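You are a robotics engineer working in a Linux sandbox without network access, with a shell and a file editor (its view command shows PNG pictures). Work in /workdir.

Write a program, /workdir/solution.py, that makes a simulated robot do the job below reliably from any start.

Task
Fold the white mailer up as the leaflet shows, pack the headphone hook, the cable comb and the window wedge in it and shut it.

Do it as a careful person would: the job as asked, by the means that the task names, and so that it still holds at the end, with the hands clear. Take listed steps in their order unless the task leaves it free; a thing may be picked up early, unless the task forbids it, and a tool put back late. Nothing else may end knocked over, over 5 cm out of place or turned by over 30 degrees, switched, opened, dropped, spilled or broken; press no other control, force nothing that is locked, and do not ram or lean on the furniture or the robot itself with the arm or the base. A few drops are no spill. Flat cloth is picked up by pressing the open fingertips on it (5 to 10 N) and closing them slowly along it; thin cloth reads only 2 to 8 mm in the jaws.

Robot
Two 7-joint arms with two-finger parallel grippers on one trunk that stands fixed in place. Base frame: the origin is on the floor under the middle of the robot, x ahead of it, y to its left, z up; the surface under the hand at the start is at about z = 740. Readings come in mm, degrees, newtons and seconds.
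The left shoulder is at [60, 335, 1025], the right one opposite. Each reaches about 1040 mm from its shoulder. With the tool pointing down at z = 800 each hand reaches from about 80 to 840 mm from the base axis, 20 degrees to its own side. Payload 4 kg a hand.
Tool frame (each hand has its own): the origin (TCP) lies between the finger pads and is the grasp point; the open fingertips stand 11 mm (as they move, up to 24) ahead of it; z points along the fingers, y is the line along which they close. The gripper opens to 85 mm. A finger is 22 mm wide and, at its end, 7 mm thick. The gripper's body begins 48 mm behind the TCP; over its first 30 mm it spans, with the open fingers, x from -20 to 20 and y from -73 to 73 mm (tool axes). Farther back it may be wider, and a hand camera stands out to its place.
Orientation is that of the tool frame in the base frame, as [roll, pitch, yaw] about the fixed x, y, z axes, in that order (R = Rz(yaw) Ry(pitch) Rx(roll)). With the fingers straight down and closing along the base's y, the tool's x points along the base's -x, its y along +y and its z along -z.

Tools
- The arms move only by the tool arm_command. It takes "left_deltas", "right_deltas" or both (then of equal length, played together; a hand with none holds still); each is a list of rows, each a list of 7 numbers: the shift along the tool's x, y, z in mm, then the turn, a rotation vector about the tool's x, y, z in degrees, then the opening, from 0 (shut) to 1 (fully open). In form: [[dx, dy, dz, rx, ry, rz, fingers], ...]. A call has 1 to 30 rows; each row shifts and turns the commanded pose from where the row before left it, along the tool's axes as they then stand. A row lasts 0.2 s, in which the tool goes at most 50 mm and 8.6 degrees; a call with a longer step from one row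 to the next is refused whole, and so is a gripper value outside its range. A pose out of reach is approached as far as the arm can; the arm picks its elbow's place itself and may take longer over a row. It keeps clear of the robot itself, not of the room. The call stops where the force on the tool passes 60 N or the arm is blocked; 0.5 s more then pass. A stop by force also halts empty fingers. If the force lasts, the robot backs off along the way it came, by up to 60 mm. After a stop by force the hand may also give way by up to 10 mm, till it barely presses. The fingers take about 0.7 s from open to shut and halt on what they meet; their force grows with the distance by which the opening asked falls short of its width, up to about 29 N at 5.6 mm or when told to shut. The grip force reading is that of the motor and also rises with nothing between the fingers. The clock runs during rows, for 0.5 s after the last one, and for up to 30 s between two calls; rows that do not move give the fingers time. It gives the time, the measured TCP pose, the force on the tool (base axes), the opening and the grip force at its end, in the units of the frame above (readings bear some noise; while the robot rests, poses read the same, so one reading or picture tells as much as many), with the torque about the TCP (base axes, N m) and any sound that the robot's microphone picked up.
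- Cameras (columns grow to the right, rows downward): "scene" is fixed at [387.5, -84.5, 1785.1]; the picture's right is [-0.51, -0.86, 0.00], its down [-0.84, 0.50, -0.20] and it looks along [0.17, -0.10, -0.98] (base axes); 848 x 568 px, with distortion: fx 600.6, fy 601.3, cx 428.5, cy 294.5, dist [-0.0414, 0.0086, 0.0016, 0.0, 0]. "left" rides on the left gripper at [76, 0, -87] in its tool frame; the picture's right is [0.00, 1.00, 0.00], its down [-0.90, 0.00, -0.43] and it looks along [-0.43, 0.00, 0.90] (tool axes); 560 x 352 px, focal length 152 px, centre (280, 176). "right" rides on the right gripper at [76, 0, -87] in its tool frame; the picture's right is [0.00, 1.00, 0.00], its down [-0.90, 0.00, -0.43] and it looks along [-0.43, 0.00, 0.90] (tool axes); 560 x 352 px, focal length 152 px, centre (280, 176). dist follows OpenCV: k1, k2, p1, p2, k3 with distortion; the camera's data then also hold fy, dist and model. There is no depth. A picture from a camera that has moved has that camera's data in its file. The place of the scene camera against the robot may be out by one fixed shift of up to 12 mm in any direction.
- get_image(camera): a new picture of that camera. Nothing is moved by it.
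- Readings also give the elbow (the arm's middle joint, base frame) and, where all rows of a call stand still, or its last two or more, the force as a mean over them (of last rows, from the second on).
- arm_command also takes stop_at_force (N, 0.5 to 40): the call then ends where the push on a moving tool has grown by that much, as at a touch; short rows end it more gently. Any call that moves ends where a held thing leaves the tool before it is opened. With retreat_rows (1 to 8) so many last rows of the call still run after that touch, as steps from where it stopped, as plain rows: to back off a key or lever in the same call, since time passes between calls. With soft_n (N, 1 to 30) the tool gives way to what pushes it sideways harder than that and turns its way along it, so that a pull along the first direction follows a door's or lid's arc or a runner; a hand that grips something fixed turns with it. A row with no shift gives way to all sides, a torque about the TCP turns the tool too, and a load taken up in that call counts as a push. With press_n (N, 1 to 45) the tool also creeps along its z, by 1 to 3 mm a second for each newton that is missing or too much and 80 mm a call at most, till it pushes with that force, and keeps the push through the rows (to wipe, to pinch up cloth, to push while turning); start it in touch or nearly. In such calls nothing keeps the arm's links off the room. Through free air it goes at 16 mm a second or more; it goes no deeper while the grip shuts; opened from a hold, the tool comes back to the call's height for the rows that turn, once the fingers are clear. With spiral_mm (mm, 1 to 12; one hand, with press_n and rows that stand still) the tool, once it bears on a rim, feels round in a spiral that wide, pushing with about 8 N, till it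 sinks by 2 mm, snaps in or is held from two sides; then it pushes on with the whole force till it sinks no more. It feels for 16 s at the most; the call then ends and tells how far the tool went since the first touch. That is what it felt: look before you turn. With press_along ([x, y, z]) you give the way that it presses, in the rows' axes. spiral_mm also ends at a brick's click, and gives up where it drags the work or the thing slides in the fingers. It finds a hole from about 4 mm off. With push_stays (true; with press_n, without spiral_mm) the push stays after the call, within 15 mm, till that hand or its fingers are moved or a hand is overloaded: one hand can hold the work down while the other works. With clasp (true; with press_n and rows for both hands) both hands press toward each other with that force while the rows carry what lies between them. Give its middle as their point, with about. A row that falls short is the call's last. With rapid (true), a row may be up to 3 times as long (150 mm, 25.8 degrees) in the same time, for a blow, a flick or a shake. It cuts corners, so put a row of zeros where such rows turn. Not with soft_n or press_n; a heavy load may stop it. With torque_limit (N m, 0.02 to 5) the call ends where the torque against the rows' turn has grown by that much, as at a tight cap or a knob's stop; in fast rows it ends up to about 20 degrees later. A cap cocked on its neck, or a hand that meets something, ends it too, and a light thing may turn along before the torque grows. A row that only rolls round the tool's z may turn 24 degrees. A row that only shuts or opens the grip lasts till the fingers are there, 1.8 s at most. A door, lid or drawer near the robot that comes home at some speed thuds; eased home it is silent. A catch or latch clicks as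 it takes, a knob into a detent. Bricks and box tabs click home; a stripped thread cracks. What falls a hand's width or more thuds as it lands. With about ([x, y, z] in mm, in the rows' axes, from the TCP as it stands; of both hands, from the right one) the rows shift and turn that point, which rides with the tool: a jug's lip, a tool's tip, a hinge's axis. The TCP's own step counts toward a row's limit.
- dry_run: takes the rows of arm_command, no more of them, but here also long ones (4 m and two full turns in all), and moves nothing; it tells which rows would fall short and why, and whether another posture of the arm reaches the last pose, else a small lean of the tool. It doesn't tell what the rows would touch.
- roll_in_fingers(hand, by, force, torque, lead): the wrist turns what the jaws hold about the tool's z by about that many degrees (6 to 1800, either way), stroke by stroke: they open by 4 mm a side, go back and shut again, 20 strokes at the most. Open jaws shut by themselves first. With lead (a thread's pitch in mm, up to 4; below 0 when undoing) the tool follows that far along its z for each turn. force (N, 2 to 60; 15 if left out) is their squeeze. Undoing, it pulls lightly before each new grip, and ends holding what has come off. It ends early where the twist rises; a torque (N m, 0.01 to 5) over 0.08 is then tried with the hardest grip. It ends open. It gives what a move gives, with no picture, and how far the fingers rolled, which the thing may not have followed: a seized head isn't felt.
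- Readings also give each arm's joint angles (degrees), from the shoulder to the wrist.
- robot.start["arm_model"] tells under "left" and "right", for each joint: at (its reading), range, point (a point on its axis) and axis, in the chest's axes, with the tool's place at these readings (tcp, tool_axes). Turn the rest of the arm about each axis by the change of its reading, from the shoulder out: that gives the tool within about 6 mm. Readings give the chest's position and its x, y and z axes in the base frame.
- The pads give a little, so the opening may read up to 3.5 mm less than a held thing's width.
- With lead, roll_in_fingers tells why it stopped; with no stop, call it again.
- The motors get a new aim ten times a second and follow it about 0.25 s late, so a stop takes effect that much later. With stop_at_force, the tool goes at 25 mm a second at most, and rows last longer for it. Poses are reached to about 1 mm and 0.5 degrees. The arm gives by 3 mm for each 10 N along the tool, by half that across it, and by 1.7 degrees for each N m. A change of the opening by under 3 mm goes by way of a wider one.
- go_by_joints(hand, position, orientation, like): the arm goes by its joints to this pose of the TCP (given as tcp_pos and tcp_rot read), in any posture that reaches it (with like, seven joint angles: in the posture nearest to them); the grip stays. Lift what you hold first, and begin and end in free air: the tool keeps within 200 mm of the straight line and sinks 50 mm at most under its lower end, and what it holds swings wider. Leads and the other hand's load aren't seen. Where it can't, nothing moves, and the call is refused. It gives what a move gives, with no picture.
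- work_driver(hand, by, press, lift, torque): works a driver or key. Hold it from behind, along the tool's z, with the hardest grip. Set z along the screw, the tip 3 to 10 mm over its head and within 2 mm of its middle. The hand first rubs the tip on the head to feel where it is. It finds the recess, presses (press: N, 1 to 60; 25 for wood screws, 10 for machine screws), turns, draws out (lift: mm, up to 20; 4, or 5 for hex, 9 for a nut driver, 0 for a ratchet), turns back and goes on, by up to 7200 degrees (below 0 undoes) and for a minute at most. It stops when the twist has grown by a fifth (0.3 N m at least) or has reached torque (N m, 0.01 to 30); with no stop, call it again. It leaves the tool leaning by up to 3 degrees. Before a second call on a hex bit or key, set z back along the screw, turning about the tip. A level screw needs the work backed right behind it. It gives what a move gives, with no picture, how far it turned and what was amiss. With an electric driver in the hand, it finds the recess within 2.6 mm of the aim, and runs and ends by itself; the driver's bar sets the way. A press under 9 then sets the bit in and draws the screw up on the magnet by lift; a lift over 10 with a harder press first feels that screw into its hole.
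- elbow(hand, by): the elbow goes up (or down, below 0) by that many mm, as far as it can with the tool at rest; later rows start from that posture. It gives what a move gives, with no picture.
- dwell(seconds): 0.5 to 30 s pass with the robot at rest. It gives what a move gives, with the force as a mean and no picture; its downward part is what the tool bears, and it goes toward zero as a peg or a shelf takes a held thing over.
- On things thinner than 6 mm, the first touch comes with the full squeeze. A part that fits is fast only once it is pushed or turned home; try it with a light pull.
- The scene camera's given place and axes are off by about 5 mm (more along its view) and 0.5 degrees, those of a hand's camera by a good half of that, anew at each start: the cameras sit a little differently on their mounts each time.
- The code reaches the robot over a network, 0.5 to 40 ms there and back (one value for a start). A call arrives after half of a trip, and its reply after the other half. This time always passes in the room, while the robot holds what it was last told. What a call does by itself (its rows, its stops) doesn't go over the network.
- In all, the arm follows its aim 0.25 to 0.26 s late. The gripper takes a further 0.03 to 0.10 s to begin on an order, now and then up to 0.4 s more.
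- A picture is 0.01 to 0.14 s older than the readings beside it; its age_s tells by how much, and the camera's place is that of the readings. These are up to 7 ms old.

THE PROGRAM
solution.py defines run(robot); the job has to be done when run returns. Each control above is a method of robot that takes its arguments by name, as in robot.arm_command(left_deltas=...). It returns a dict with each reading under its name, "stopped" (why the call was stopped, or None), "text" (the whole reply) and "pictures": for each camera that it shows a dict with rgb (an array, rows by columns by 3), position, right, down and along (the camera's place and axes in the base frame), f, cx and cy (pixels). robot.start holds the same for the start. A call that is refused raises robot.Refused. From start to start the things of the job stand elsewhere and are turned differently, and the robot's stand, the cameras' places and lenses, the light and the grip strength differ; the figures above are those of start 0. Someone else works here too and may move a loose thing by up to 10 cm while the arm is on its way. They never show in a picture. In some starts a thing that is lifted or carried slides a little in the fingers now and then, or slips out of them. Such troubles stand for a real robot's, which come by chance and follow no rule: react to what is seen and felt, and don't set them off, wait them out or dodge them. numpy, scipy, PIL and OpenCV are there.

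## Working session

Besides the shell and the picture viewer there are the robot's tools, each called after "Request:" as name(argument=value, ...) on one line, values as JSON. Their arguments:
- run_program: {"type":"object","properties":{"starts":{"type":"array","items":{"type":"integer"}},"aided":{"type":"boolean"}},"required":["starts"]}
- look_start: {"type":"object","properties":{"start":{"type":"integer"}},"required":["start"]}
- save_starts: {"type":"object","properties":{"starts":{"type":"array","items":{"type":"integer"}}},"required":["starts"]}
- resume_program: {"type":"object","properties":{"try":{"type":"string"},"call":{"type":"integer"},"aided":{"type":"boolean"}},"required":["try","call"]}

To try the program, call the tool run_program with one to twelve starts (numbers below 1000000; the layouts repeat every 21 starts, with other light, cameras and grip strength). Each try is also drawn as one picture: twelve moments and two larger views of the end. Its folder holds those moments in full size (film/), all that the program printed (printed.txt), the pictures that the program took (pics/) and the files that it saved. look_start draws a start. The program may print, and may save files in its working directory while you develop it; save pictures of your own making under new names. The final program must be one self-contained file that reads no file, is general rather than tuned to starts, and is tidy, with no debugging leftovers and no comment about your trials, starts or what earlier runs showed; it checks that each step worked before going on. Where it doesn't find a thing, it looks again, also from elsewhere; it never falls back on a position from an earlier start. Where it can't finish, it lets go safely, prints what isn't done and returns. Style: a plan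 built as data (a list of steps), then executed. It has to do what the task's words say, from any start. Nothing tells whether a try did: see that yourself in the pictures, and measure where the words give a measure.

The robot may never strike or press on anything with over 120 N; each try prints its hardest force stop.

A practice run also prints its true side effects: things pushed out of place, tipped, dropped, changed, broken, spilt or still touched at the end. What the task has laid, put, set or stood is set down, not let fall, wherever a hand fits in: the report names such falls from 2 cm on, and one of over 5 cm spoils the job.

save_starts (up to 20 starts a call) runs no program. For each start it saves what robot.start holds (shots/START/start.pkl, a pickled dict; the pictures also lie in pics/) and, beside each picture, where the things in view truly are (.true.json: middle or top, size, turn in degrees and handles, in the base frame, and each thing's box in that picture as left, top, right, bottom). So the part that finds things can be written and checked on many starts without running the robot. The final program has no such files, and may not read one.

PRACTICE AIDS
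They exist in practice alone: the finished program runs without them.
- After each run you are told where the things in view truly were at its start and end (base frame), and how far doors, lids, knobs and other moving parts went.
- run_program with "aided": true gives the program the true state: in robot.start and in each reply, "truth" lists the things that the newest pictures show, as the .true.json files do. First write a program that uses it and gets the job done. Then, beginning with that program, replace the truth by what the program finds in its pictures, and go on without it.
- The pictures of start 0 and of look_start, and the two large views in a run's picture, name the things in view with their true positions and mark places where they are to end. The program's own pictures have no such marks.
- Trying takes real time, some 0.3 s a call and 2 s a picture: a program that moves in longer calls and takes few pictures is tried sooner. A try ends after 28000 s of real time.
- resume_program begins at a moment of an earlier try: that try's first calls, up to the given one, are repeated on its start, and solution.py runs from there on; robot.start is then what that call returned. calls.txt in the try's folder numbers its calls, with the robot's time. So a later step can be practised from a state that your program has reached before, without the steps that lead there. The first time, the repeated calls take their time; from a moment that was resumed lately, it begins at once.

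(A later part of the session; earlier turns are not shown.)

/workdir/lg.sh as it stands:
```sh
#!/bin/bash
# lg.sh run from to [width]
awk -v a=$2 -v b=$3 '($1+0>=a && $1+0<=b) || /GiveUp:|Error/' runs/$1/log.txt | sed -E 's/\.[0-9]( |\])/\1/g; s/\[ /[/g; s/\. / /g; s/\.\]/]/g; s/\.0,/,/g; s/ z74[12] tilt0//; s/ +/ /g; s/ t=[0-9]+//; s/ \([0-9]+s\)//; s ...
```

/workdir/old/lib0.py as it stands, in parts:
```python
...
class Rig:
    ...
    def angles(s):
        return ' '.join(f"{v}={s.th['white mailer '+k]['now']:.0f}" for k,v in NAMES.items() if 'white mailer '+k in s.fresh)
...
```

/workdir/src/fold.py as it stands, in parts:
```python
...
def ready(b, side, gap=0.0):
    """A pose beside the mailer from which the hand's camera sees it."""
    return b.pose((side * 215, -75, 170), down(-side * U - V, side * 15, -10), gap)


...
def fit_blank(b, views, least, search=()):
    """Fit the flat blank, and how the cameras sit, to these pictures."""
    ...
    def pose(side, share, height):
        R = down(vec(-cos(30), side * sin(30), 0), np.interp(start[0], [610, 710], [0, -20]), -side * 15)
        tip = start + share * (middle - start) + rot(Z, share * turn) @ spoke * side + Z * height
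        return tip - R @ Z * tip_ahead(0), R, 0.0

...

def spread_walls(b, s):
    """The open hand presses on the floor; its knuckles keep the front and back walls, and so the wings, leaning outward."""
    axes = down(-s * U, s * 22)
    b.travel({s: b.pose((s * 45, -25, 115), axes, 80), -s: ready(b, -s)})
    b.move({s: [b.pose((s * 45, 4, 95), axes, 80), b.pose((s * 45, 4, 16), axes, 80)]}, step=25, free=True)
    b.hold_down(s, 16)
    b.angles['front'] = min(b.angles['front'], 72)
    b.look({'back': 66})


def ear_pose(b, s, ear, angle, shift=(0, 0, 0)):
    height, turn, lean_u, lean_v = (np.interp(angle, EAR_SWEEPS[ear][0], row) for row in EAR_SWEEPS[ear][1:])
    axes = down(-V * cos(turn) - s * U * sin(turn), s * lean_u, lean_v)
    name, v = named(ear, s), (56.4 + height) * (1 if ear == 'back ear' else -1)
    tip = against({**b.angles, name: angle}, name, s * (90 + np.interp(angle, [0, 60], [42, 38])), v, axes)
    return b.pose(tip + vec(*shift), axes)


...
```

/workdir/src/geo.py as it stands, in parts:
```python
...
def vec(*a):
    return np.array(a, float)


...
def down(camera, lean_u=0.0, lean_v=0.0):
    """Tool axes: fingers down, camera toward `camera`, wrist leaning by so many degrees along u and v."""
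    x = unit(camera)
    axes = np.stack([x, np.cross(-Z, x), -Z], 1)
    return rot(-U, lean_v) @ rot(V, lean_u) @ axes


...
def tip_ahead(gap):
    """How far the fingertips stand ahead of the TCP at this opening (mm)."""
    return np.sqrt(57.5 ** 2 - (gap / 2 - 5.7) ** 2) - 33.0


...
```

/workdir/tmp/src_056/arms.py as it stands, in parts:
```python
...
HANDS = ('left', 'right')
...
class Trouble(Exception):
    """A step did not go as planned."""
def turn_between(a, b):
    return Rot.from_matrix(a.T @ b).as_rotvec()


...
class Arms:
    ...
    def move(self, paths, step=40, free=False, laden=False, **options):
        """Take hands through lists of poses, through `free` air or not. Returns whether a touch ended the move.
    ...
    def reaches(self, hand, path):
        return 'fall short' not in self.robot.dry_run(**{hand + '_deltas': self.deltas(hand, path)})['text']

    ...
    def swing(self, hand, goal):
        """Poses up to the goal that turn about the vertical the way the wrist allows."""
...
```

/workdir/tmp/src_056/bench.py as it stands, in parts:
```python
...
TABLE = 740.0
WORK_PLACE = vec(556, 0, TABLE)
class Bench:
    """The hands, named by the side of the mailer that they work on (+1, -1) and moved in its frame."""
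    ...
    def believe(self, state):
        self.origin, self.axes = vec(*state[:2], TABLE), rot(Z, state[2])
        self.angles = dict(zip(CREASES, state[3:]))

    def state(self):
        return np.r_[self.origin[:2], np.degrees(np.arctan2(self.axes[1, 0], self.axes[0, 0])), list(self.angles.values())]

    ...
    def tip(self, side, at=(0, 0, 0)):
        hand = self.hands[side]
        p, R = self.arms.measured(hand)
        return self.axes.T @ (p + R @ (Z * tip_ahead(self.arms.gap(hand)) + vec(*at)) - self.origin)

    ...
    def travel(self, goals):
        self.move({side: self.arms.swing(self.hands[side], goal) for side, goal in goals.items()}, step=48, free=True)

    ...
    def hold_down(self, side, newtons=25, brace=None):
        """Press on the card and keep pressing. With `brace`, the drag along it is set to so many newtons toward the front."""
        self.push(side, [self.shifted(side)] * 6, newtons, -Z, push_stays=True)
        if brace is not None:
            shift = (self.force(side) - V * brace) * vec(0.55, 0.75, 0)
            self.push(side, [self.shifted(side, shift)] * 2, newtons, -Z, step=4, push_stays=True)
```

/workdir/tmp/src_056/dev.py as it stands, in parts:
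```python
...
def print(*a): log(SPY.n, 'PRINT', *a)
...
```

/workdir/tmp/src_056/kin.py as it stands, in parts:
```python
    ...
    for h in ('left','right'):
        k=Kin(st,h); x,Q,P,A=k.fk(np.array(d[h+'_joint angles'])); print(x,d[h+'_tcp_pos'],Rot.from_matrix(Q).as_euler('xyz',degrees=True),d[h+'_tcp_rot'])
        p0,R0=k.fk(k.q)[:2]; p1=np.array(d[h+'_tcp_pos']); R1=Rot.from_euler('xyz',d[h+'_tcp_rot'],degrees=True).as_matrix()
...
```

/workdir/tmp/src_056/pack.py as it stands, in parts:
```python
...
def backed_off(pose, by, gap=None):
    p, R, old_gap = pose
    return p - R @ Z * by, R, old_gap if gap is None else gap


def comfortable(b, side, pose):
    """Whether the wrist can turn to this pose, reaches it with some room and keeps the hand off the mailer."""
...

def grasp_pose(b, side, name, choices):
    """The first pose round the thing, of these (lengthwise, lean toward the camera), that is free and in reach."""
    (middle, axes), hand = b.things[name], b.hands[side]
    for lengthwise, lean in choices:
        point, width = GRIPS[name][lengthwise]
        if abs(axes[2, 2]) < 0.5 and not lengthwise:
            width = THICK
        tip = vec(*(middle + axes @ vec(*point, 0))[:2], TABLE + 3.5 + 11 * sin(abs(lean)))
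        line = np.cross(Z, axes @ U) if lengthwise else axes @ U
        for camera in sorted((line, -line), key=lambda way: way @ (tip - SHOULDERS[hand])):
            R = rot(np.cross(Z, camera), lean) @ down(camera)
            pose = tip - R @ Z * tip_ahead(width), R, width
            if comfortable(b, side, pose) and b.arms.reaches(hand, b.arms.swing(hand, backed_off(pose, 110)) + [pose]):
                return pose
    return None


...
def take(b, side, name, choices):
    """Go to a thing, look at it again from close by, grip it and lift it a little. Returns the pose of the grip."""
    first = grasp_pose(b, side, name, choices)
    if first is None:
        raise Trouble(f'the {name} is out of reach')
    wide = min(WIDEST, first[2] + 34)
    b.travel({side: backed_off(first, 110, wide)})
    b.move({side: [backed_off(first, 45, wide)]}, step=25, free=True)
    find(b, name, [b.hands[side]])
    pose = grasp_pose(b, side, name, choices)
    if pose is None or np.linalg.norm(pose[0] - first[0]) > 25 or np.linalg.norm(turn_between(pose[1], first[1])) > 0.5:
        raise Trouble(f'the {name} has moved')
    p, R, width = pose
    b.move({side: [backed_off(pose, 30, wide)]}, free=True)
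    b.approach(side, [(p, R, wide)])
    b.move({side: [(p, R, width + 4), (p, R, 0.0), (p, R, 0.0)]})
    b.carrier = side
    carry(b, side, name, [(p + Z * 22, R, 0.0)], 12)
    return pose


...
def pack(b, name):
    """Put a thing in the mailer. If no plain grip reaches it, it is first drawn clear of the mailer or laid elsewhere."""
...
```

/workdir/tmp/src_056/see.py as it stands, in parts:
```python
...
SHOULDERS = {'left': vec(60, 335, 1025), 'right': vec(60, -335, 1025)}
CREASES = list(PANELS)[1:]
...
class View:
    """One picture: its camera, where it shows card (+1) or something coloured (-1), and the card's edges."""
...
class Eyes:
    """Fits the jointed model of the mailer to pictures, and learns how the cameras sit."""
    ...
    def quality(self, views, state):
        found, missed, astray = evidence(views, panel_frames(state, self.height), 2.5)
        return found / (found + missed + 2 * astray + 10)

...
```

View /workdir/tmp/mont.png

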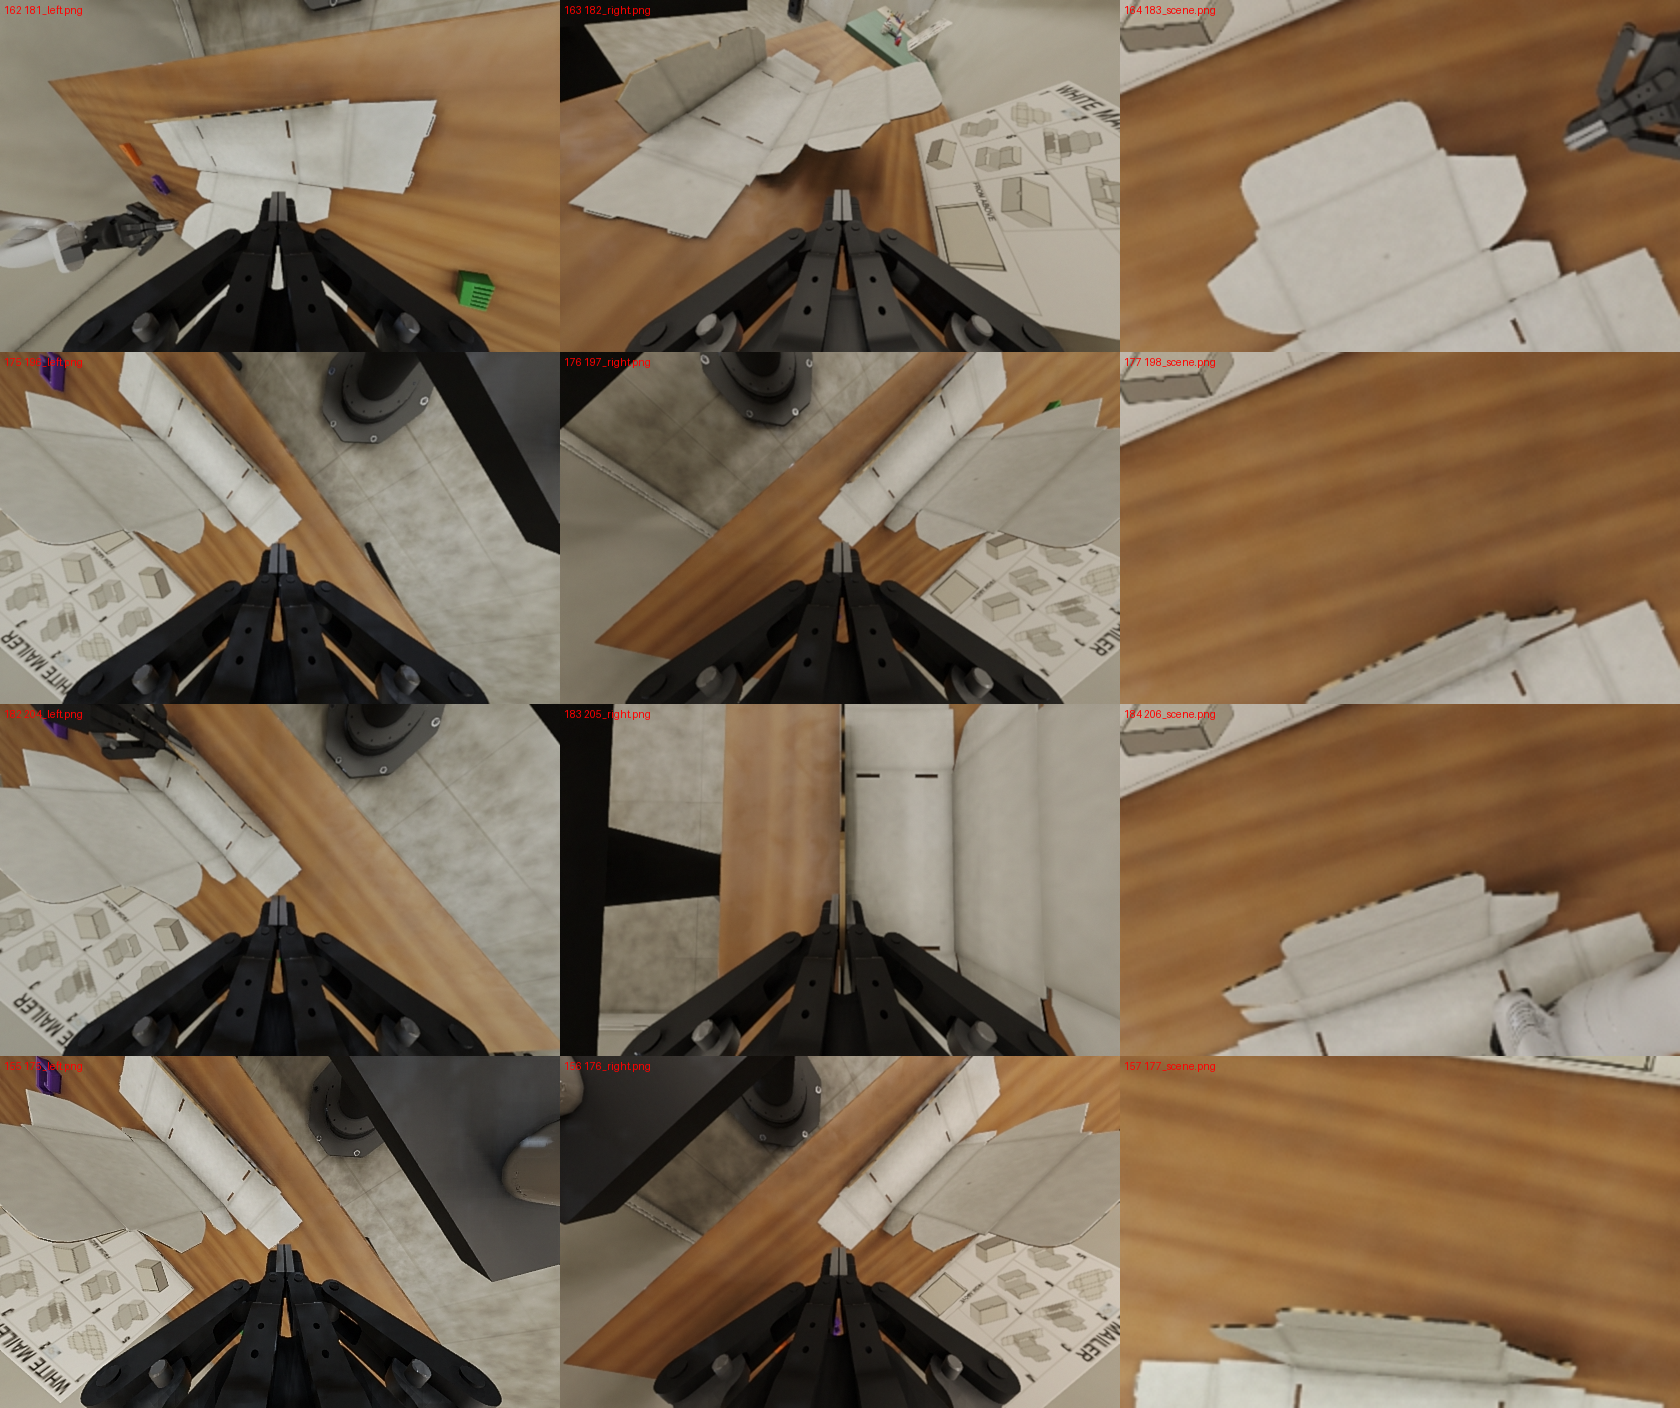

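```bash
cd /workdir; python3 - <<'E'
import glob
from PIL import Image, ImageDraw
def files(run):
    calls=[int(l.split()[0]) for l in open(f'/workdir/runs/{run}/calls.txt') if 'get_image' in l]
    fs=[f for f in sorted(glob.glob(f'/workdir/runs/{run}/pics/*.png')) if '/000_' not in f]
    return dict(zip(calls,fs))
ims=[]
for run,ns in (('056_start212',(210,211,212,218,219,220)),('056_start222',(190,191,192,198,199,200))):
    m=files(run)
    for n in ns:
        im=Image.open(m[n]).convert('RGB')
        if 'scene' in m[n]: im=im.crop((260,230,580,431)).resize((560,352))
        ImageDraw.Draw(im).text((4,4),run+' '+str(n),fill=(255,0,0)); ims.append(im)
M=Image.new('RGB',(1680,352*4))
for i,im in enumerate(ims): M.paste(im,(560*(i%3),352*(i//3)))
M.save('tmp/mont.png')
E
sed -n 196,256p runs/056_start212/calls.txt | grep -v get_image | tr '\n' ';' | sed 's/ s arm_command//g'
```

```text
196 231.4;197 235.2;198 237.7 s dwell;199 240.0;200 240.9;201 242.8;202 246.6;203 249.1 s dwell;204 250.6;205 251.5;206 252.4;207 253.4;208 254.7;209 260.6;213 266.2;214 267.5;215 269.0;216 269.7;217 270.6;221 273.9;222 277.4;223 284.1;224 287.0;228 288.9;229 290.8;233 293.1;234 294.9;235 296.6;239 299.3;240 302.8;241 305.4 s dwell;242 307.0;243 307.9;244 309.9;245 314.1;246 316.6 s dwell;247 318.2;248 319.1;249 320.0;250 321.0;251 322.3;252 328.0;256 332.6;
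```

View /workdir/tmp/mont.png

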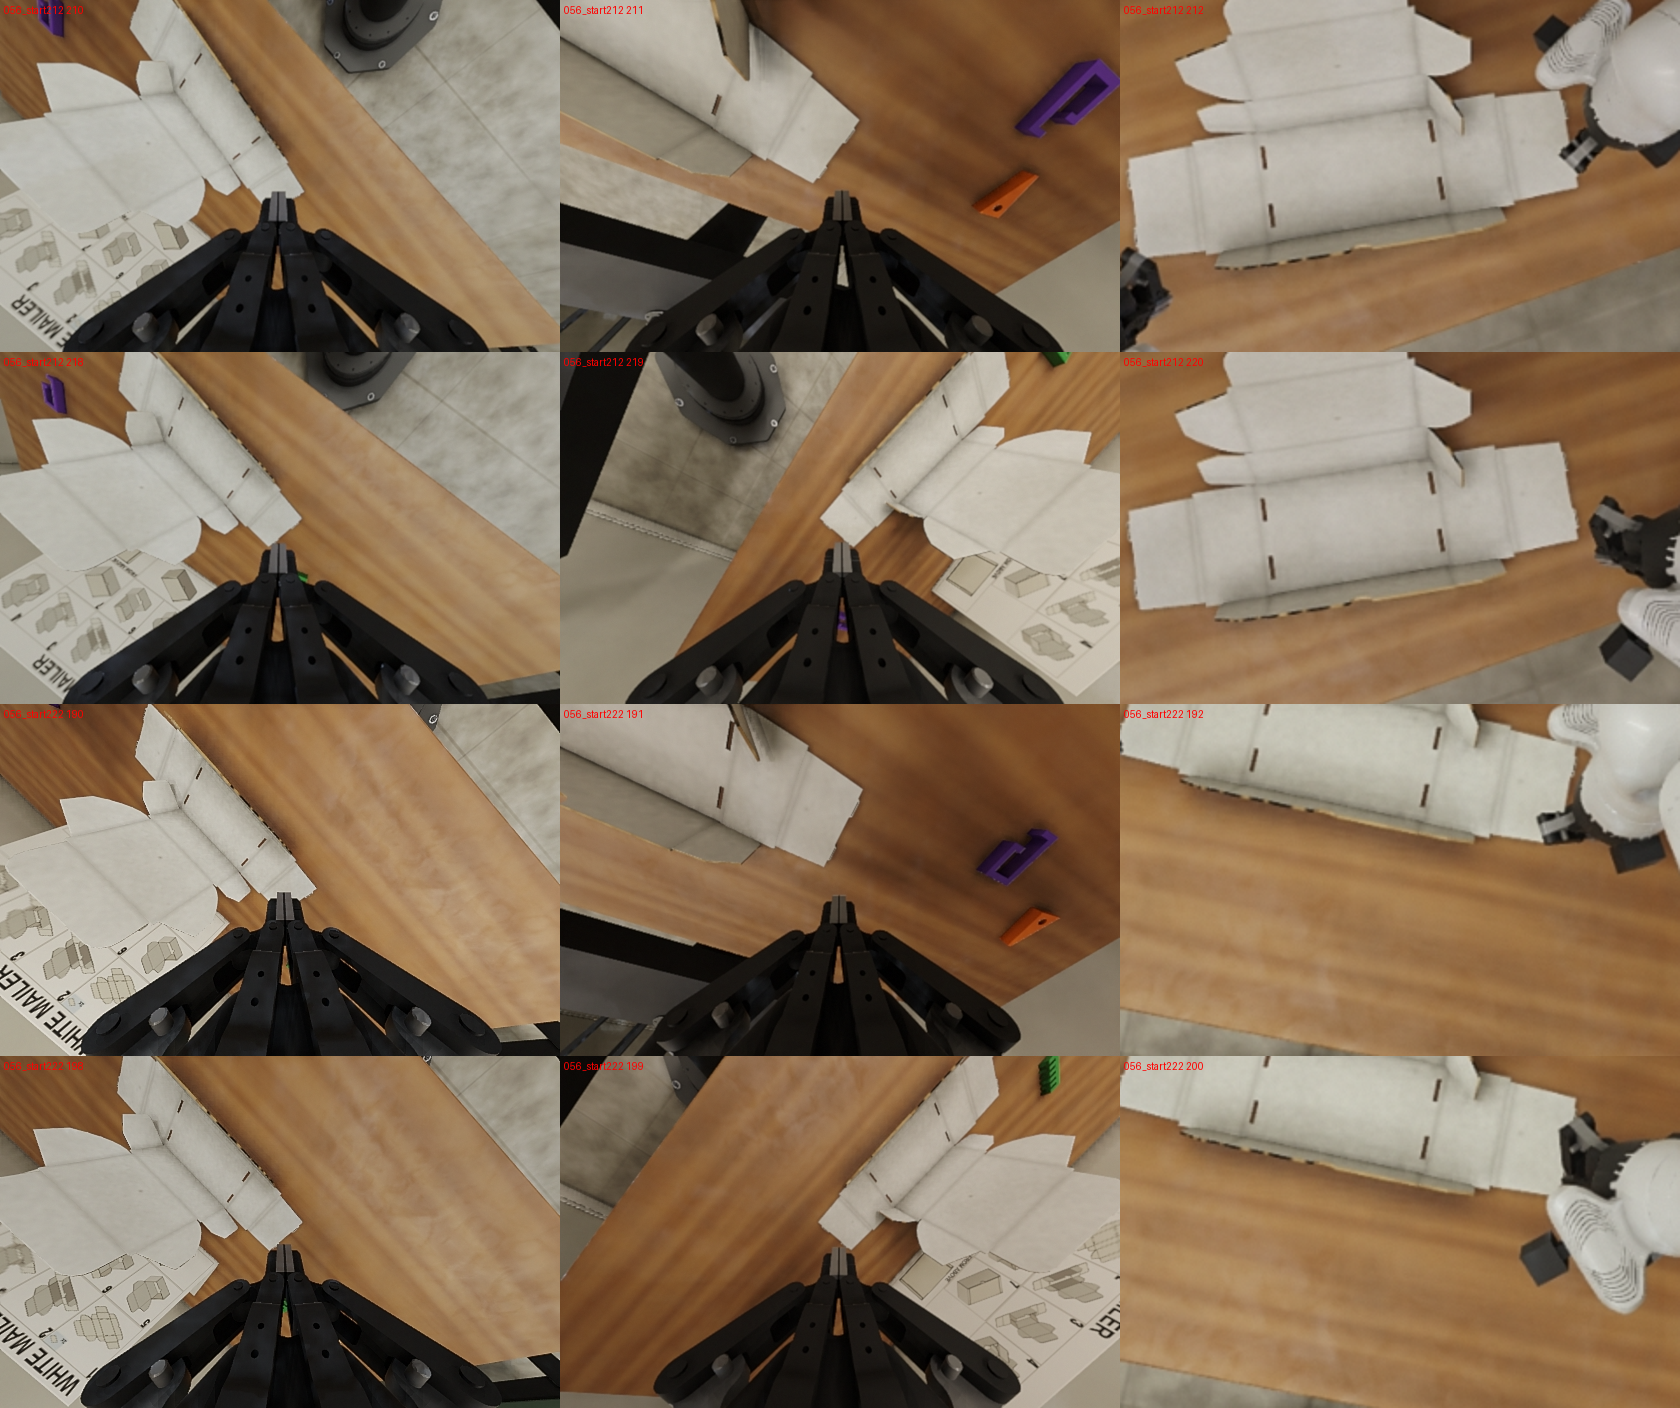

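```bash
cd /workdir; cat runs/056_start212/pics/000_left.json | cut -c1-600; echo; cat runs/056_start212/pics/000_scene.json | cut -c1-600; echo; ./lg.sh 053_start101 153 177 170
```

```text
{"position": [429.7, 197.8, 1092.2], "right": [0.0006, 1.0, 0.0001], "down": [0.9027, -0.0006, 0.4302], "along": [0.4302, -0.0001, -0.9027], "f": 151.7, "cx": 280.0, "cy": 176.0, "age_s": 0.049}

{"position": [435.0, 0.0, 1724.1], "right": [-0.3311, -0.9436, 0.0], "down": [-0.9295, 0.3261, -0.1725], "along": [0.1628, -0.0571, -0.985], "f": 551.8, "cx": 428.5, "cy": 294.5, "fy": 552.4, "dist": [-0.0414, 0.0086, 0.0016, 0.0, 0], "model": "radial", "age_s": 0.019}

153 LOOK make_room F=79 B=83 wR=12 | [556 -7 -89] q0.65
154 spread_walls |+ [214 -75 170] e[-0 -0 0] F[-0 0 -1] g0 |- [-46 -23 114] e[170 55 -66] F[0 0 0] g81
155 spread_walls |- [-45 4 14] e[0 28 -100] F[0 0 -0] g81
156 spread_walls |- [-45 5 6] e[0 1 -10] F[-2 -3 16] g82
159 LOOK spread_walls F=71 B=69 wR=12 | [558 -6 -90] q0.72
160 fold_ears |+ [125 106 17] e[-77 188 -163] F[0 0 0] g0
161 fold_ears |+ [57 43 28] e[-74 -75 16] F[0 -0 0] g0
162 fold_ears |+ [57 43 28] e[-0 -0 0] F[0 -0 0] g0 |- [-44 2 6] e[0 -1 5] F[-1 -1 15] g82
163 fold_ears |+ [105 31 34] e[53 -9 2] F[0 -0 -0] g0
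164 fold_ears |+ [151 29 67] e[46 -0 34 ] F[0 0 0] g0
165 fold_ears |+ [130 -92 19] e[-26 -127 -44] F[0 -0 -0] g0
166 fold_ears |+ [57 -40 31] e[-75 61 14] F[-1 0 -0] g0
167 fold_ears |+ [57 -40 31 ] e[-0 0 0] F[-0 0 0] g0 |- [-44 2 6] e[0 -1 5] F[-1 -2 15] g82
168 fold_ears |+ [103 -29 35] e[46 5 3] F[-0 -0 -0] g0
169 fold_ears |+ [149 -29 69] e[46 0 35] F[-0 0 0 ] g0
170 fold_ears |+ [170 -28 140] e[21 0 71] F[-1 -0 -0] g0
171 fold_ears |- [-44 2 14] e[0 -1 14] F[0 -0 1] g80 stopped in row 3 (left hand): the held thing left the tool; the commanded pose is now the measured one
172 fold_ears |- [-65 -31 112] e[-20 -33 98] F[0 -0 -0] g80
173 fold_ears |+ [200 -49 81] e[18 -14 -54 ] F[0 0 -0] g0 |- [-216 -75 170 ] e[-152 -47 68] F[-0 -0 0] g0
176 LOOK fold_ears F=67 B=68 feR=89 beR=87 wR=12 | [559 -6 -90] q0.73
177 stand_back |+ [216 -74 170] e[22 -27 88] F[0 -0 -0] g0 |- [-215 -75 169] e[1 -0 -0] F[0 0 0 ] g0
177 STEP fold the left ears in
```

```bash
cd /workdir; cat > tmp/off.py <<'E'
"""offline refit of a final-build run's pictures"""
import sys,glob,json,numpy as np
from PIL import Image
exec(''.join(open(f'/workdir/src/{n}.py').read() for n in 'geo see things arms bench fold pack shut'.split()))
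np.set_printoptions(precision=1,suppress=True,linewidth=200)
class Run:
    def __init__(s,run):
        calls=[int(l.split()[0]) for l in open(f'/workdir/runs/{run}/calls.txt') if 'get_image' in l]
        fs=[f for f in sorted(glob.glob(f'/workdir/runs/{run}/pics/*.png')) if '/000_' not in f]
        s.m=dict(zip(calls,fs)); s.eyes=Eyes(TABLE); s.first=calls[0]
    def reply(s,n,count=3):
        r={'pictures':{}}
        for k in range(n,n+count):
            f=s.m[k]; name=f.split('_')[-1][:-4]; p=json.load(open(f[:-3]+'json')); p['rgb']=np.array(Image.open(f).convert('RGB')); r['pictures'][name]=p
            if name!='scene':
                C=np.array([p['right'],p['down'],p['along']]).T; T=np.array([[0,1,0],[-.9027,0,-.4302],[-.4302,0,.9027]]).T
                R=C@T.T; tcp=vec(*p['position'])-R@vec(76,0,-87)
                r[name+'_tcp_pos']=tcp; r[name+'_tcp_rot']=Rot.from_matrix(R).as_euler('xyz',degrees=True); w=tcp-310*R[:,2]
                r[name+'_elbow']=(w+SHOULDERS[name])/2+Z*260
        for h in HANDS:
            if h+'_tcp_pos' not in r: r[h+'_tcp_pos']=SHOULDERS[h]+vec(100,0,300); r[h+'_tcp_rot']=vec(180,0,180); r[h+'_elbow']=SHOULDERS[h]
        return r
    def views(s,n,count=3):
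        r=s.reply(n,count); return [View(k,r,s.eyes.mounts[k]) for k in r['pictures']]
    def calibrate(s):
        b=Bench.__new__(Bench); b.eyes=s.eyes; b.believe(np.r_[WORK_PLACE[:2], -90, np.zeros(len(CREASES))]); n=s.first
        fit_blank(b,s.views(n),0.5,((270,30,180),(32,8,12))); fit_blank(b,s.views(n+4)+s.views(n+8)+s.views(n+12),0.5)
        b.views=lambda cameras=None: s.views(s.n); s.b=b; return b
    def look(s,n,changes=()):
        s.n=n; b=s.b; b.look(changes); r=s.reply(n)
        print(n,b.state()[:3],{k:round(v) for k,v in b.angles.items() if abs(v)>3},f'q{b.eyes.quality(s.views(n),b.state()):.2f}',*[(r[h+'_tcp_pos']-b.origin)@b.axes for h in HANDS])
E
cat > tmp/o1.py <<'E'
exec(open('/workdir/tmp/off.py').read())
for run,(a,bb,c,d,e) in (('056_start212',(187,193,210,218,236)),('056_start222',(167,173,190,198,216))):
    R=Run(run); b=R.calibrate(); print(run)
    b.believe(np.r_[556,0,-90,np.zeros(len(CREASES))]); b.angles.update({'front':78,'back':83,'wing R':12})
    R.look(a,{'front':(60,84),'back ear R':(-36,24),'back ear L':(-36,24)}); b.angles['front']=72
    R.look(bb,{'back':66})
    R.look(c,{'front':(60,84),'back ear R':(0,100),'front ear R':(-10,100)})
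    R.look(d); R.look(e)
E
python3 tmp/o1.py
```

```text
056_start212
187 [555.   -7.7 -89.7] {'front': 79, 'back': 85, 'back ear R': -15, 'wing R': 12, 'back ear L': -15} q0.72 [-221.   -79.6  191.8] [220.1 -79.  192.2]
193 [557.6  -7.7 -90.6] {'front': 76, 'back': 75, 'back ear R': -15, 'wing R': 11, 'back ear L': -15} q0.57 [-50.8  -2.2  34.3] [221.  -78.5 193.3]
210 [551.9  30.3 -99.5] {'front': 67, 'back': 70, 'back ear R': 60, 'wing R': 12, 'back ear L': -13} q0.72 [-169.9  -99.7  189.4] [239.8  -6.  104.3]
218 [551.7  30.4 -99.6] {'front': 66, 'back': 70, 'back ear R': 59, 'wing R': 12, 'back ear L': -12} q0.73 [-219.9  -77.5  194.4] [220.4 -78.7 190.5]
236 [559.6  13.7 -91.1] {'front': 70, 'back': 69, 'lid': -4, 'back ear R': 59, 'wing R': 12, 'back ear L': -12} q0.53 [-50.2   1.1  17.1] [222.2 -80.3 194.2]
056_start222
167 [556.1  -1.1 -89.7] {'front': 79, 'back': 84, 'back ear R': -18, 'wing R': 11, 'back ear L': -18} q0.58 [-222.7  -78.6  192.9] [220.8 -80.8 193.8]
173 [559.5  -0.7 -90.9] {'front': 76, 'back': 74, 'back ear R': -19, 'wing R': 11, 'back ear L': -18} q0.58 [-49.5   0.7  34.1] [223.2 -77.5 193.2]
190 [561.8  45.  -91.6] {'front': 69, 'back': 71, 'back ear R': 46, 'wing R': 11, 'back ear L': -17} q0.73 [-175.2  -82.6  192.5] [245.2 -46.8 105.4]
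198 [561.7  45.3 -91.7] {'front': 69, 'back': 71, 'back ear R': 46, 'wing R': 11, 'back ear L': -16} q0.79 [-219.9  -79.5  190.3] [222.2 -76.3 193.9]
216 [557.4  14.  -90.5] {'front': 71, 'back': 71, 'back ear R': 46, 'wing R': 11, 'back ear L': -16} q0.60 [-50.3   0.2  26.3] [222.7 -80.7 193.2]
```

```bash
cd /workdir; for r in runs/049_* runs/052_* runs/053_*; do grep -E "^[0-9]+ spread_walls" $r/log.txt | awk 'NR%3!=1' | sed -E 's/^[0-9]+ spread_walls t=[0-9]+ //; s/e\[[^]]*\]//' | tr '\n' ' ' | cut -c1-250; echo; done
```

```text
|- [-43.9 3.5 15.9]  F[-0.2 -0.6 -0.4] g80 |- [-44.3 4.4 6.3]  F[-2.3 -4.3 17.6] g82 |+ [45.5 4.4 16. ]  F[-0.1 -0.5 1. ] g80 |+ [45.4 5.4 6.1]  F[ 1.2 -3.3 15.7] g82 

|- [-45.8 3.9 16.4]  F[0.3 0.4 0.2] g80 |- [-45.4 5.1 6.2]  F[-1.8 -2.3 15.7] g82 |+ [44.6 5.6 16.1]  F[ 0.6 0.6 -0.6] g80 |+ [44. 6.2 6.1]  F[ 2.1 -3.4 15.6] g82 

|- [-45.3 4.6 24.1]  F[-2.1 -2.5 12.1] g82 |- [-44.6 3.8 21.5]  F[ 0.4 0.4 -0.3] g80 stopped in row 2 (left hand): the held thing left the tool; the commanded pose is now the measured one |+ [ 44.7 -25.3 114.5]  F[-0. 0.3 0.3] g80 |- [-214.8 -74.5 17

|- [-44.9 3. 24.1]  F[-2.7 -1.5 13.9] g82 |- [-45.5 3.5 13.8]  F[-0.3 -0.2 -0.5] g80 stopped in row 3 (left hand): the held thing left the tool; the commanded pose is now the measured one |+ [ 44.7 -25.4 111.9]  F[ 1.5 0.8 -0.4] g81 |- [-214.8 -75.1 

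|- [-46.9 4.6 16.1]  F[-1.1 0.6 -2.2] g80 |- [-45.1 6.4 6.1]  F[-2.6 -3.7 17.5] g82 |+ [46.7 3.4 16.6]  F[ 0.3 0.3 -0.2] g81 |+ [46.9 3.7 6.1]  F[ 3.1 -2. 15.8] g82 

|- [-46. 5.1 16.5]  F[ 0. 0.6 -0.7] g81 |- [-44.6 6.3 5.9]  F[ 0.1 -1.1 13.6] g83 |+ [45.4 4.1 16.1]  F[-0.8 0.6 0. ] g80 |+ [45.8 4.8 6.2]  F[ 1.7 -2.6 14.9] g82 

|- [-44.3 2. 23.2]  F[-1.3 -2.1 12. ] g82 |- [-45. 3.2 14.6]  F[-1. -1.1 0. ] g83 |+ [46.2 6.2 15.8]  F[-0.2 0.3 0.5] g80 |+ [46. 7.6 6.4]  F[ 2.2 -3.1 17. ] g82 

|- [-46.2 4. 17.3]  F[ 0.1 -0.1 0.4] g80 |- [-46.1 4.7 6.2]  F[-3.4 -4.3 17.3] g82 |+ [45.4 4.2 15.5]  F[ 0.3 -0.6 0.2] g80 |+ [45.5 5.5 6.2]  F[ 3.2 -4.5 16.8] g82 

|- [-45.1 1.8 23.4]  F[-0.9 -2.9 12.5] g83 |- [-44.8 3.9 6.1]  F[-2.4 -3. 15.7] g83 |+ [45. 3.6 16.2]  F[ 0.3 -0.6 -1.5] g80 |+ [44.9 4.2 6.2]  F[ 3.2 -3.5 16.6] g84 

|- [-44.4 3.4 15.5]  F[0.3 0. 0. ] g80 |- [-44.4 4.4 6.4]  F[-2.8 -2.8 17. ] g82 |+ [45.1 2.7 18.3]  F[-0.5 -1.1 0.7] g80 |+ [45.5 4.1 6.3]  F[ 3.2 -3. 17.7] g82 

|- [-46.2 3.6 15.5]  F[-1.4 -0.4 0.3] g80 |- [-45.6 5. 6.1]  F[-2.9 -2.2 16.2] g83 |+ [44.3 4.9 16.4]  F[-1.6 -0.2 0.6] g80 |+ [44. 5.5 6.4]  F[ 1.6 -3.2 15.8] g83 

|- [-44.5 5. 16.2]  F[-0.1 0. 0.8] g80 |- [-44.2 5.6 6.4]  F[-2.5 -3. 15.7] g82 |+ [44.9 3.9 17.6]  F[ 0.1 -0.3 0.4] g80 |+ [44.4 4.2 6.1]  F[ 3.3 -3.7 15.8] g83 

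|- [-45.2 4.2 14.5]  F[ 0.5 0.6 -0.3] g81 |- [-45. 5.3 6.2]  F[-2. -3. 16.8] g82 |+ [44.7 4.3 16.4]  F[-0.4 0.6 -0.3] g80 |+ [44.9 4.9 6.2]  F[ 2.2 -2.6 15.7] g83 

|- [-45.6 4.7 15.2]  F[-0.2 -0.4 -0.6] g80 |- [-45.6 5.8 6.2]  F[-1.7 -3.8 17. ] g82 |+ [43.6 5.4 16.5]  F[ 0.2 1.4 -0.8] g80 |+ [44.1 5.7 6.5]  F[ 2.7 -2.6 16.2] g82 

|- [-44.7 5.2 16.1]  F[ 0.8 -0.3 0.3] g80 |- [-44.4 5.3 6.3]  F[-1.5 -3.7 15.6] g82 |+ [42.3 3.2 15.2]  F[0.1 0.5 0. ] g80 |+ [42.2 3.7 6.3]  F[ 2.8 -4. 16. ] g82 

|- [-46.7 3.9 18.1]  F[ 0.2 -0.2 -0.3] g80 |- [-46.2 5.2 6.4]  F[-2.7 -2.8 16.2] g82 |+ [45.5 3.6 15.7]  F[ 0.2 0.7 -1.1] g80 |+ [44.3 6.1 5.4]  F[ 0.5 -0.4 14.9] g82 

|- [-44.4 3.7 16. ]  F[-0. -0.5 0.3] g80 |- [-44.6 5. 6.1]  F[-1.3 -3.1 16.5] g81 |+ [44.3 3.8 16. ]  F[-0.6 -0. -1. ] g80 |+ [44.2 5. 6.2]  F[ 1.9 -3.7 16.8] g82 

|- [-45.2 3.9 15.8]  F[-0.2 0.9 -0.3] g81 |- [-45. 4.1 6.2]  F[-2.3 -3. 17. ] g82 |+ [45.9 5. 15.8]  F[-0.3 -0.7 -0.3] g81 |+ [45.7 5.5 6.4]  F[ 1.9 -2.7 15.6] g82 

|- [-43.7 2.2 15.5]  F[ 0.5 -0.5 -0.6] g80 |- [-43.6 4.1 6.2]  F[-2.1 -3.4 14.9] g82 |+ [45.3 5.1 13.6]  F[0.7 1.1 0.5] g80 |+ [45.3 5.8 6.1]  F[ 2.4 -3.4 16.1] g82 

|- [-44.7 4.6 15.8]  F[-0.1 1.7 -0.9] g80 |- [-44.3 6. 6. ]  F[-0.2 -2.2 15.9] g83 |+ [44.7 4.1 14.5]  F[-0.2 0.1 -0.6] g80 |+ [45. 4.3 6.1]  F[ 3.2 -3.3 16.9] g83 

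|- [-44.3 3.6 17. ]  F[ 0.7 -0.4 0.7] g81 |- [-43.7 5.4 6.1]  F[-1.1 -2. 16.2] g80 |+ [43.9 3.1 15.5]  F[0.8 0.6 1.2] g80 |+ [44. 4. 6.1]  F[ 3.6 -3.7 17.4] g82 

|- [-44. 2.7 23.7]  F[-1.3 -2.6 12.1] g82 |- [-44.8 4. 11.3]  F[-0.2 0.3 -0.5] g83 |+ [44.9 3.3 16.6]  F[-0.3 -0.4 1. ] g81 |+ [44. 4.9 5.9]  F[ 1.7 -1.9 15. ] g82 
```

```bash
cd /workdir; python3 - <<'E'
p='/workdir/src/fold.py'; s=open(p).read()
old=s[s.index('def spread_walls(b, s):'):s.index('def ear_pose(')]
new='''def spread_walls(b, s):
    """The hand opens on the floor and presses on it; its knuckles keep the front and back walls, and so the wings, leaning outward."""
    axes = down(-s * U, s * 22)
    b.travel({s: b.pose((s * 45, -25, 115), axes, 56), -s: ready(b, -s)})
    b.move({s: [b.pose((s * 45, 4, 95), axes, 56), b.pose((s * 45, 4, 16), axes, 56)]}, step=25, free=True)
    b.move({s: [b.pose((s * 45, 4, 13), axes, gap) for gap in (64, 72, 80, 80)]})
    b.hold_down(s, 16)
    if b.tip(s)[2] > 10:
        raise Trouble('the fingers have not reached the floor')
    b.angles['front'] = min(b.angles['front'], 72)
    b.look({'back': 66})


'''
s=s.replace(old,new); open(p,'w').write(s)
p='/workdir/src/pack.py'; s=open(p).read()
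s=s.replace('''def grasp_pose(b, side, name, choices):
    """The first pose round the thing, of these (lengthwise, lean toward the camera), that is free and in reach."""''','''def grasp_pose(b, side, name, choices, near=None):
    """The first pose round the thing, of these (lengthwise, lean toward the camera), that is free and in reach.
    It may have to be `near` another pose."""''')
s=s.replace('''            pose = tip - R @ Z * tip_ahead(width), R, width
            if comfortable''','''            pose = tip - R @ Z * tip_ahead(width), R, width
            if near and (np.linalg.norm(pose[0] - near[0]) > 25 or np.linalg.norm(turn_between(R, near[1])) > 0.5):
                continue
            if comfortable''')
s=s.replace('''    pose = grasp_pose(b, side, name, choices)
    if pose is None or np.linalg.norm(pose[0] - first[0]) > 25 or np.linalg.norm(turn_between(pose[1], first[1])) > 0.5:
        raise Trouble(f'the {name} has moved')''','''    pose = grasp_pose(b, side, name, choices, near=first)
    if pose is None:
        raise Trouble(f'the {name} is not where it was seen')''')
open(p,'w').write(s)
E
cat src/things.py; awk '{ if ($4=="get_image") {if (p!="get_image") printf "[%s@%d] ", $1, $2} ; p=$4 }' runs/056_start213/calls.txt | cut -c1-400; echo; sed -n 28,130p runs/056_start213/calls.txt | awk '{printf "%s:%s ", $1, substr($4,1,3)}'
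```

```text
# ---------------------------------------------------------------- seeing the things to pack
THICK = 16.0
# name: its outline round its middle as it lies flat
OUTLINES = {
    'headphone hook': [(-35, 20), (35, 20), (35, -20), (-10, -20), (-10, -4), (-3, -4), (-3, -12), (27, -12),
                       (27, 12), (-27, 12), (-27, 0), (-35, 0)],
    'cable comb': [(34, -13), (-34, -13)] + [(12.2 * tooth - 30.5 + x, y) for tooth in range(6)
                                             for x, y in ((-3.5, -3), (-3.5, 13), (3.5, 13), (3.5, -3))],
    'window wedge': [(-37.3, 15.9), (36.4, 2.2), (37.3, -2.7), (-31.5, -15.5)],
}


def likeness(view, name):
    """For each pixel how far it has the thing's colour, from -1 to 1. Robot and card may hide it and count less."""
    red, green, blue = np.moveaxis(cv2.GaussianBlur(np.float32(view.rgb), (0, 0), 0.6) + 10, -1, 0)
    if 'hook' in name:
        margin = np.minimum(blue / green - 1.2, red / green - 1.05) / 0.15
    elif 'comb' in name:
        margin = np.minimum(green / red - 1.12, green / blue - 1.15) / 0.1
    else:
        orange = (red - green) / red ** 0.3
        wood = np.median(orange[(view.card < 0) & (green > blue) & (red > green)])
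        margin = np.minimum(orange / wood - 1.42, green / blue - 1.2) / 0.15
    return np.float32(np.clip(margin, np.where(view.card > 0, -0.4, -1.0 * view.free), 1))


def blobs(view, colour, height):
    """Size and place on the table of each patch of this colour that could be a thing."""
    _, _, stats, middles = cv2.connectedComponentsWithStats(np.uint8(colour > 0.5))
    for (column, row), area in zip(middles[1:], stats[1:, cv2.CC_STAT_AREA]):
        ray = view.axes @ vec(column - view.picture['cx'], row - view.picture['cy'], view.picture['f'])
        if ray[2] < -0.25 * np.linalg.norm(ray):
            point = view.position + ray * (height + THICK / 2 - view.position[2]) / ray[2]
            if area > 20 and 200 < area / view.scale(point) ** 2 < 6000:
                yield area, point


def corners(name, middle, axes):
    return np.array([[(x, y, z) for x, y in OUTLINES[name]] for z in (-THICK / 2, THICK / 2)]) @ axes.T + middle


def fit_thing(views, colours, name, point):
    """How well the thing's outline can be laid over its colour near this point of the table, its middle and its axes."""
    height, corner = point[2], point[:2] - 90
    grid = np.dstack([*np.meshgrid(np.arange(180), np.arange(180)), np.zeros((180, 180))]) + vec(*corner, height)
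    maps = [(view, cv2.remap(colour, np.float32(view.project(grid)), None, cv2.INTER_LINEAR))
            for view, colour in zip(views, colours) if view.scale(point) < 5]
    maps = [(view, image, image[image > 0].sum()) for view, image in maps if (image > 0).sum() > 300]

    def pose(x, y, heading, roll):
        axes = rot(Z, heading) @ rot(U, roll)
        return vec(x, y, height - corners(name, 0, axes)[..., 2].min()), axes

    def overlap(guess):
        points, total = corners(name, *pose(*guess)), vec(0, 1)
        for view, image, whole in maps:
            eye, shape = view.position, np.zeros(image.shape, np.uint8)
            ends = eye[:2] + (points[..., :2] - eye[:2]) * (eye[2] - height) / (eye[2] - points[..., 2:])
            ends = np.rint((ends - corner) * 8).astype(np.int32)
            for face in [*ends, *np.stack([*ends, *np.roll(ends, 1, 1)[::-1]], 1)]:
                cv2.fillPoly(shape, [face], 1, shift=3)
            total += vec(image[shape > 0].sum(), whole) * view.scale(point) ** 2
        return total[0] / total[1] - 0.05 * abs(sin(guess[3]))

    def climb(guess, step):
        moves = [(*(sign * step * way * (1, 1, 2.5)), 0) for way in np.eye(3) for sign in (1, -1)]
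        for _ in range(6):
            guess, last = max([guess, *(guess + moves)], key=overlap), guess
            if guess is last:
                break
        return guess

    guesses = [vec(*point[:2], heading, roll) for heading in range(0, 360, 20) for roll in (0, 180, 90)]
    for step, kept in ((5, 14), (2.5, 5), (1.2, 2), (0.6, 1)):
        guesses = sorted((climb(guess, step) for guess in guesses), key=overlap)[-kept:]
    return overlap(guesses[0]), *pose(*guesses[0])


def find_thing(views, name, near):
    """The middle and axes of a thing that lies on the table within an arm's sweep of this point, or None."""
    colours, places = [likeness(view, name) for view in views], []
    found = [blob for view, colour in zip(views, colours) for blob in blobs(view, colour, near[2])]
    for _, point in sorted(found, key=lambda blob: -blob[0]):
        if np.linalg.norm(point - near) < 620 and all(np.linalg.norm(point - other) > 45 for other in places):
            places.append(vec(*point[:2], near[2]))
    fit = max((fit_thing(views, colours, name, point) for point in places[:3]), key=lambda fit: fit[0], default=[0])
    return fit[1:] if fit[0] > 0.5 else None
[1@0] [5@2] [9@5] [13@8] [32@10] [39@24] [46@31] [56@38] [63@45] [73@51] [80@59] [90@66] [97@73] [107@80] [114@88] [124@94] [135@108] [145@115] [156@129] [162@139] [175@156] [184@173] [191@187] [202@203] [209@214] [222@251] [229@268] [235@273] [241@280] [258@311] [265@321] [282@353] [289@365] [299@378] [306@387] [312@396] [322@407] [331@426] [339@439] [358@471] [365@479] [371@485] [389@516] [399@5

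28:get 29:get 30:get 31:dry 32:get 33:get 34:get 35:arm 36:dry 37:arm 38:arm 39:get 40:dry 41:dry 42:arm 43:arm 44:arm 45:arm 46:get 47:get 48:get 49:get 50:get 51:get 52:arm 53:dry 54:arm 55:arm 56:get 57:dry 58:dry 59:arm 60:arm 61:arm 62:arm 63:get 64:get 65:get 66:get 67:get 68:get 69:arm 70:dry 71:arm 72:arm 73:get 74:dry 75:dry 76:arm 77:arm 78:arm 79:arm 80:get 81:get 82:get 83:get 84:get 85:get 86:arm 87:dry 88:arm 89:arm 90:get 91:dry 92:dry 93:arm 94:arm 95:arm 96:arm 97:get 98:get 99:get 100:get 101:get 102:get 103:arm 104:dry 105:arm 106:arm 107:get 108:dry 109:dry 110:arm 111:arm 112:arm 113:arm 114:get 115:get 116:get 117:get 118:get 119:get 120:arm 121:dry 122:arm 123:arm 124:get 125:dry 126:arm 127:arm 128:arm 129:arm 130:dry 
```

```bash
cd /workdir; python3 - <<'E'
p='/workdir/src/pack.py'; s=open(p).read()
old='''            if comfortable(b, side, pose) and b.arms.reaches(hand, b.arms.swing(hand, backed_off(pose, 110)) + [pose]):'''
new='''            if comfortable(b, side, pose) and b.arms.reaches(hand, b.arms.swing(hand, backed_off(pose, 30 if near else 110)) + [pose]):'''
assert old in s
s=s.replace(old,new); open(p,'w').write(s)
E
cat > tmp/cut.py <<'E'
PLAN = PLAN[:[s[0] for s in PLAN].index('fold the left ears in') + 1]
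PEEK = False
E
./mk.sh /workdir/tmp/cut.py
```

```text
(no output)
```

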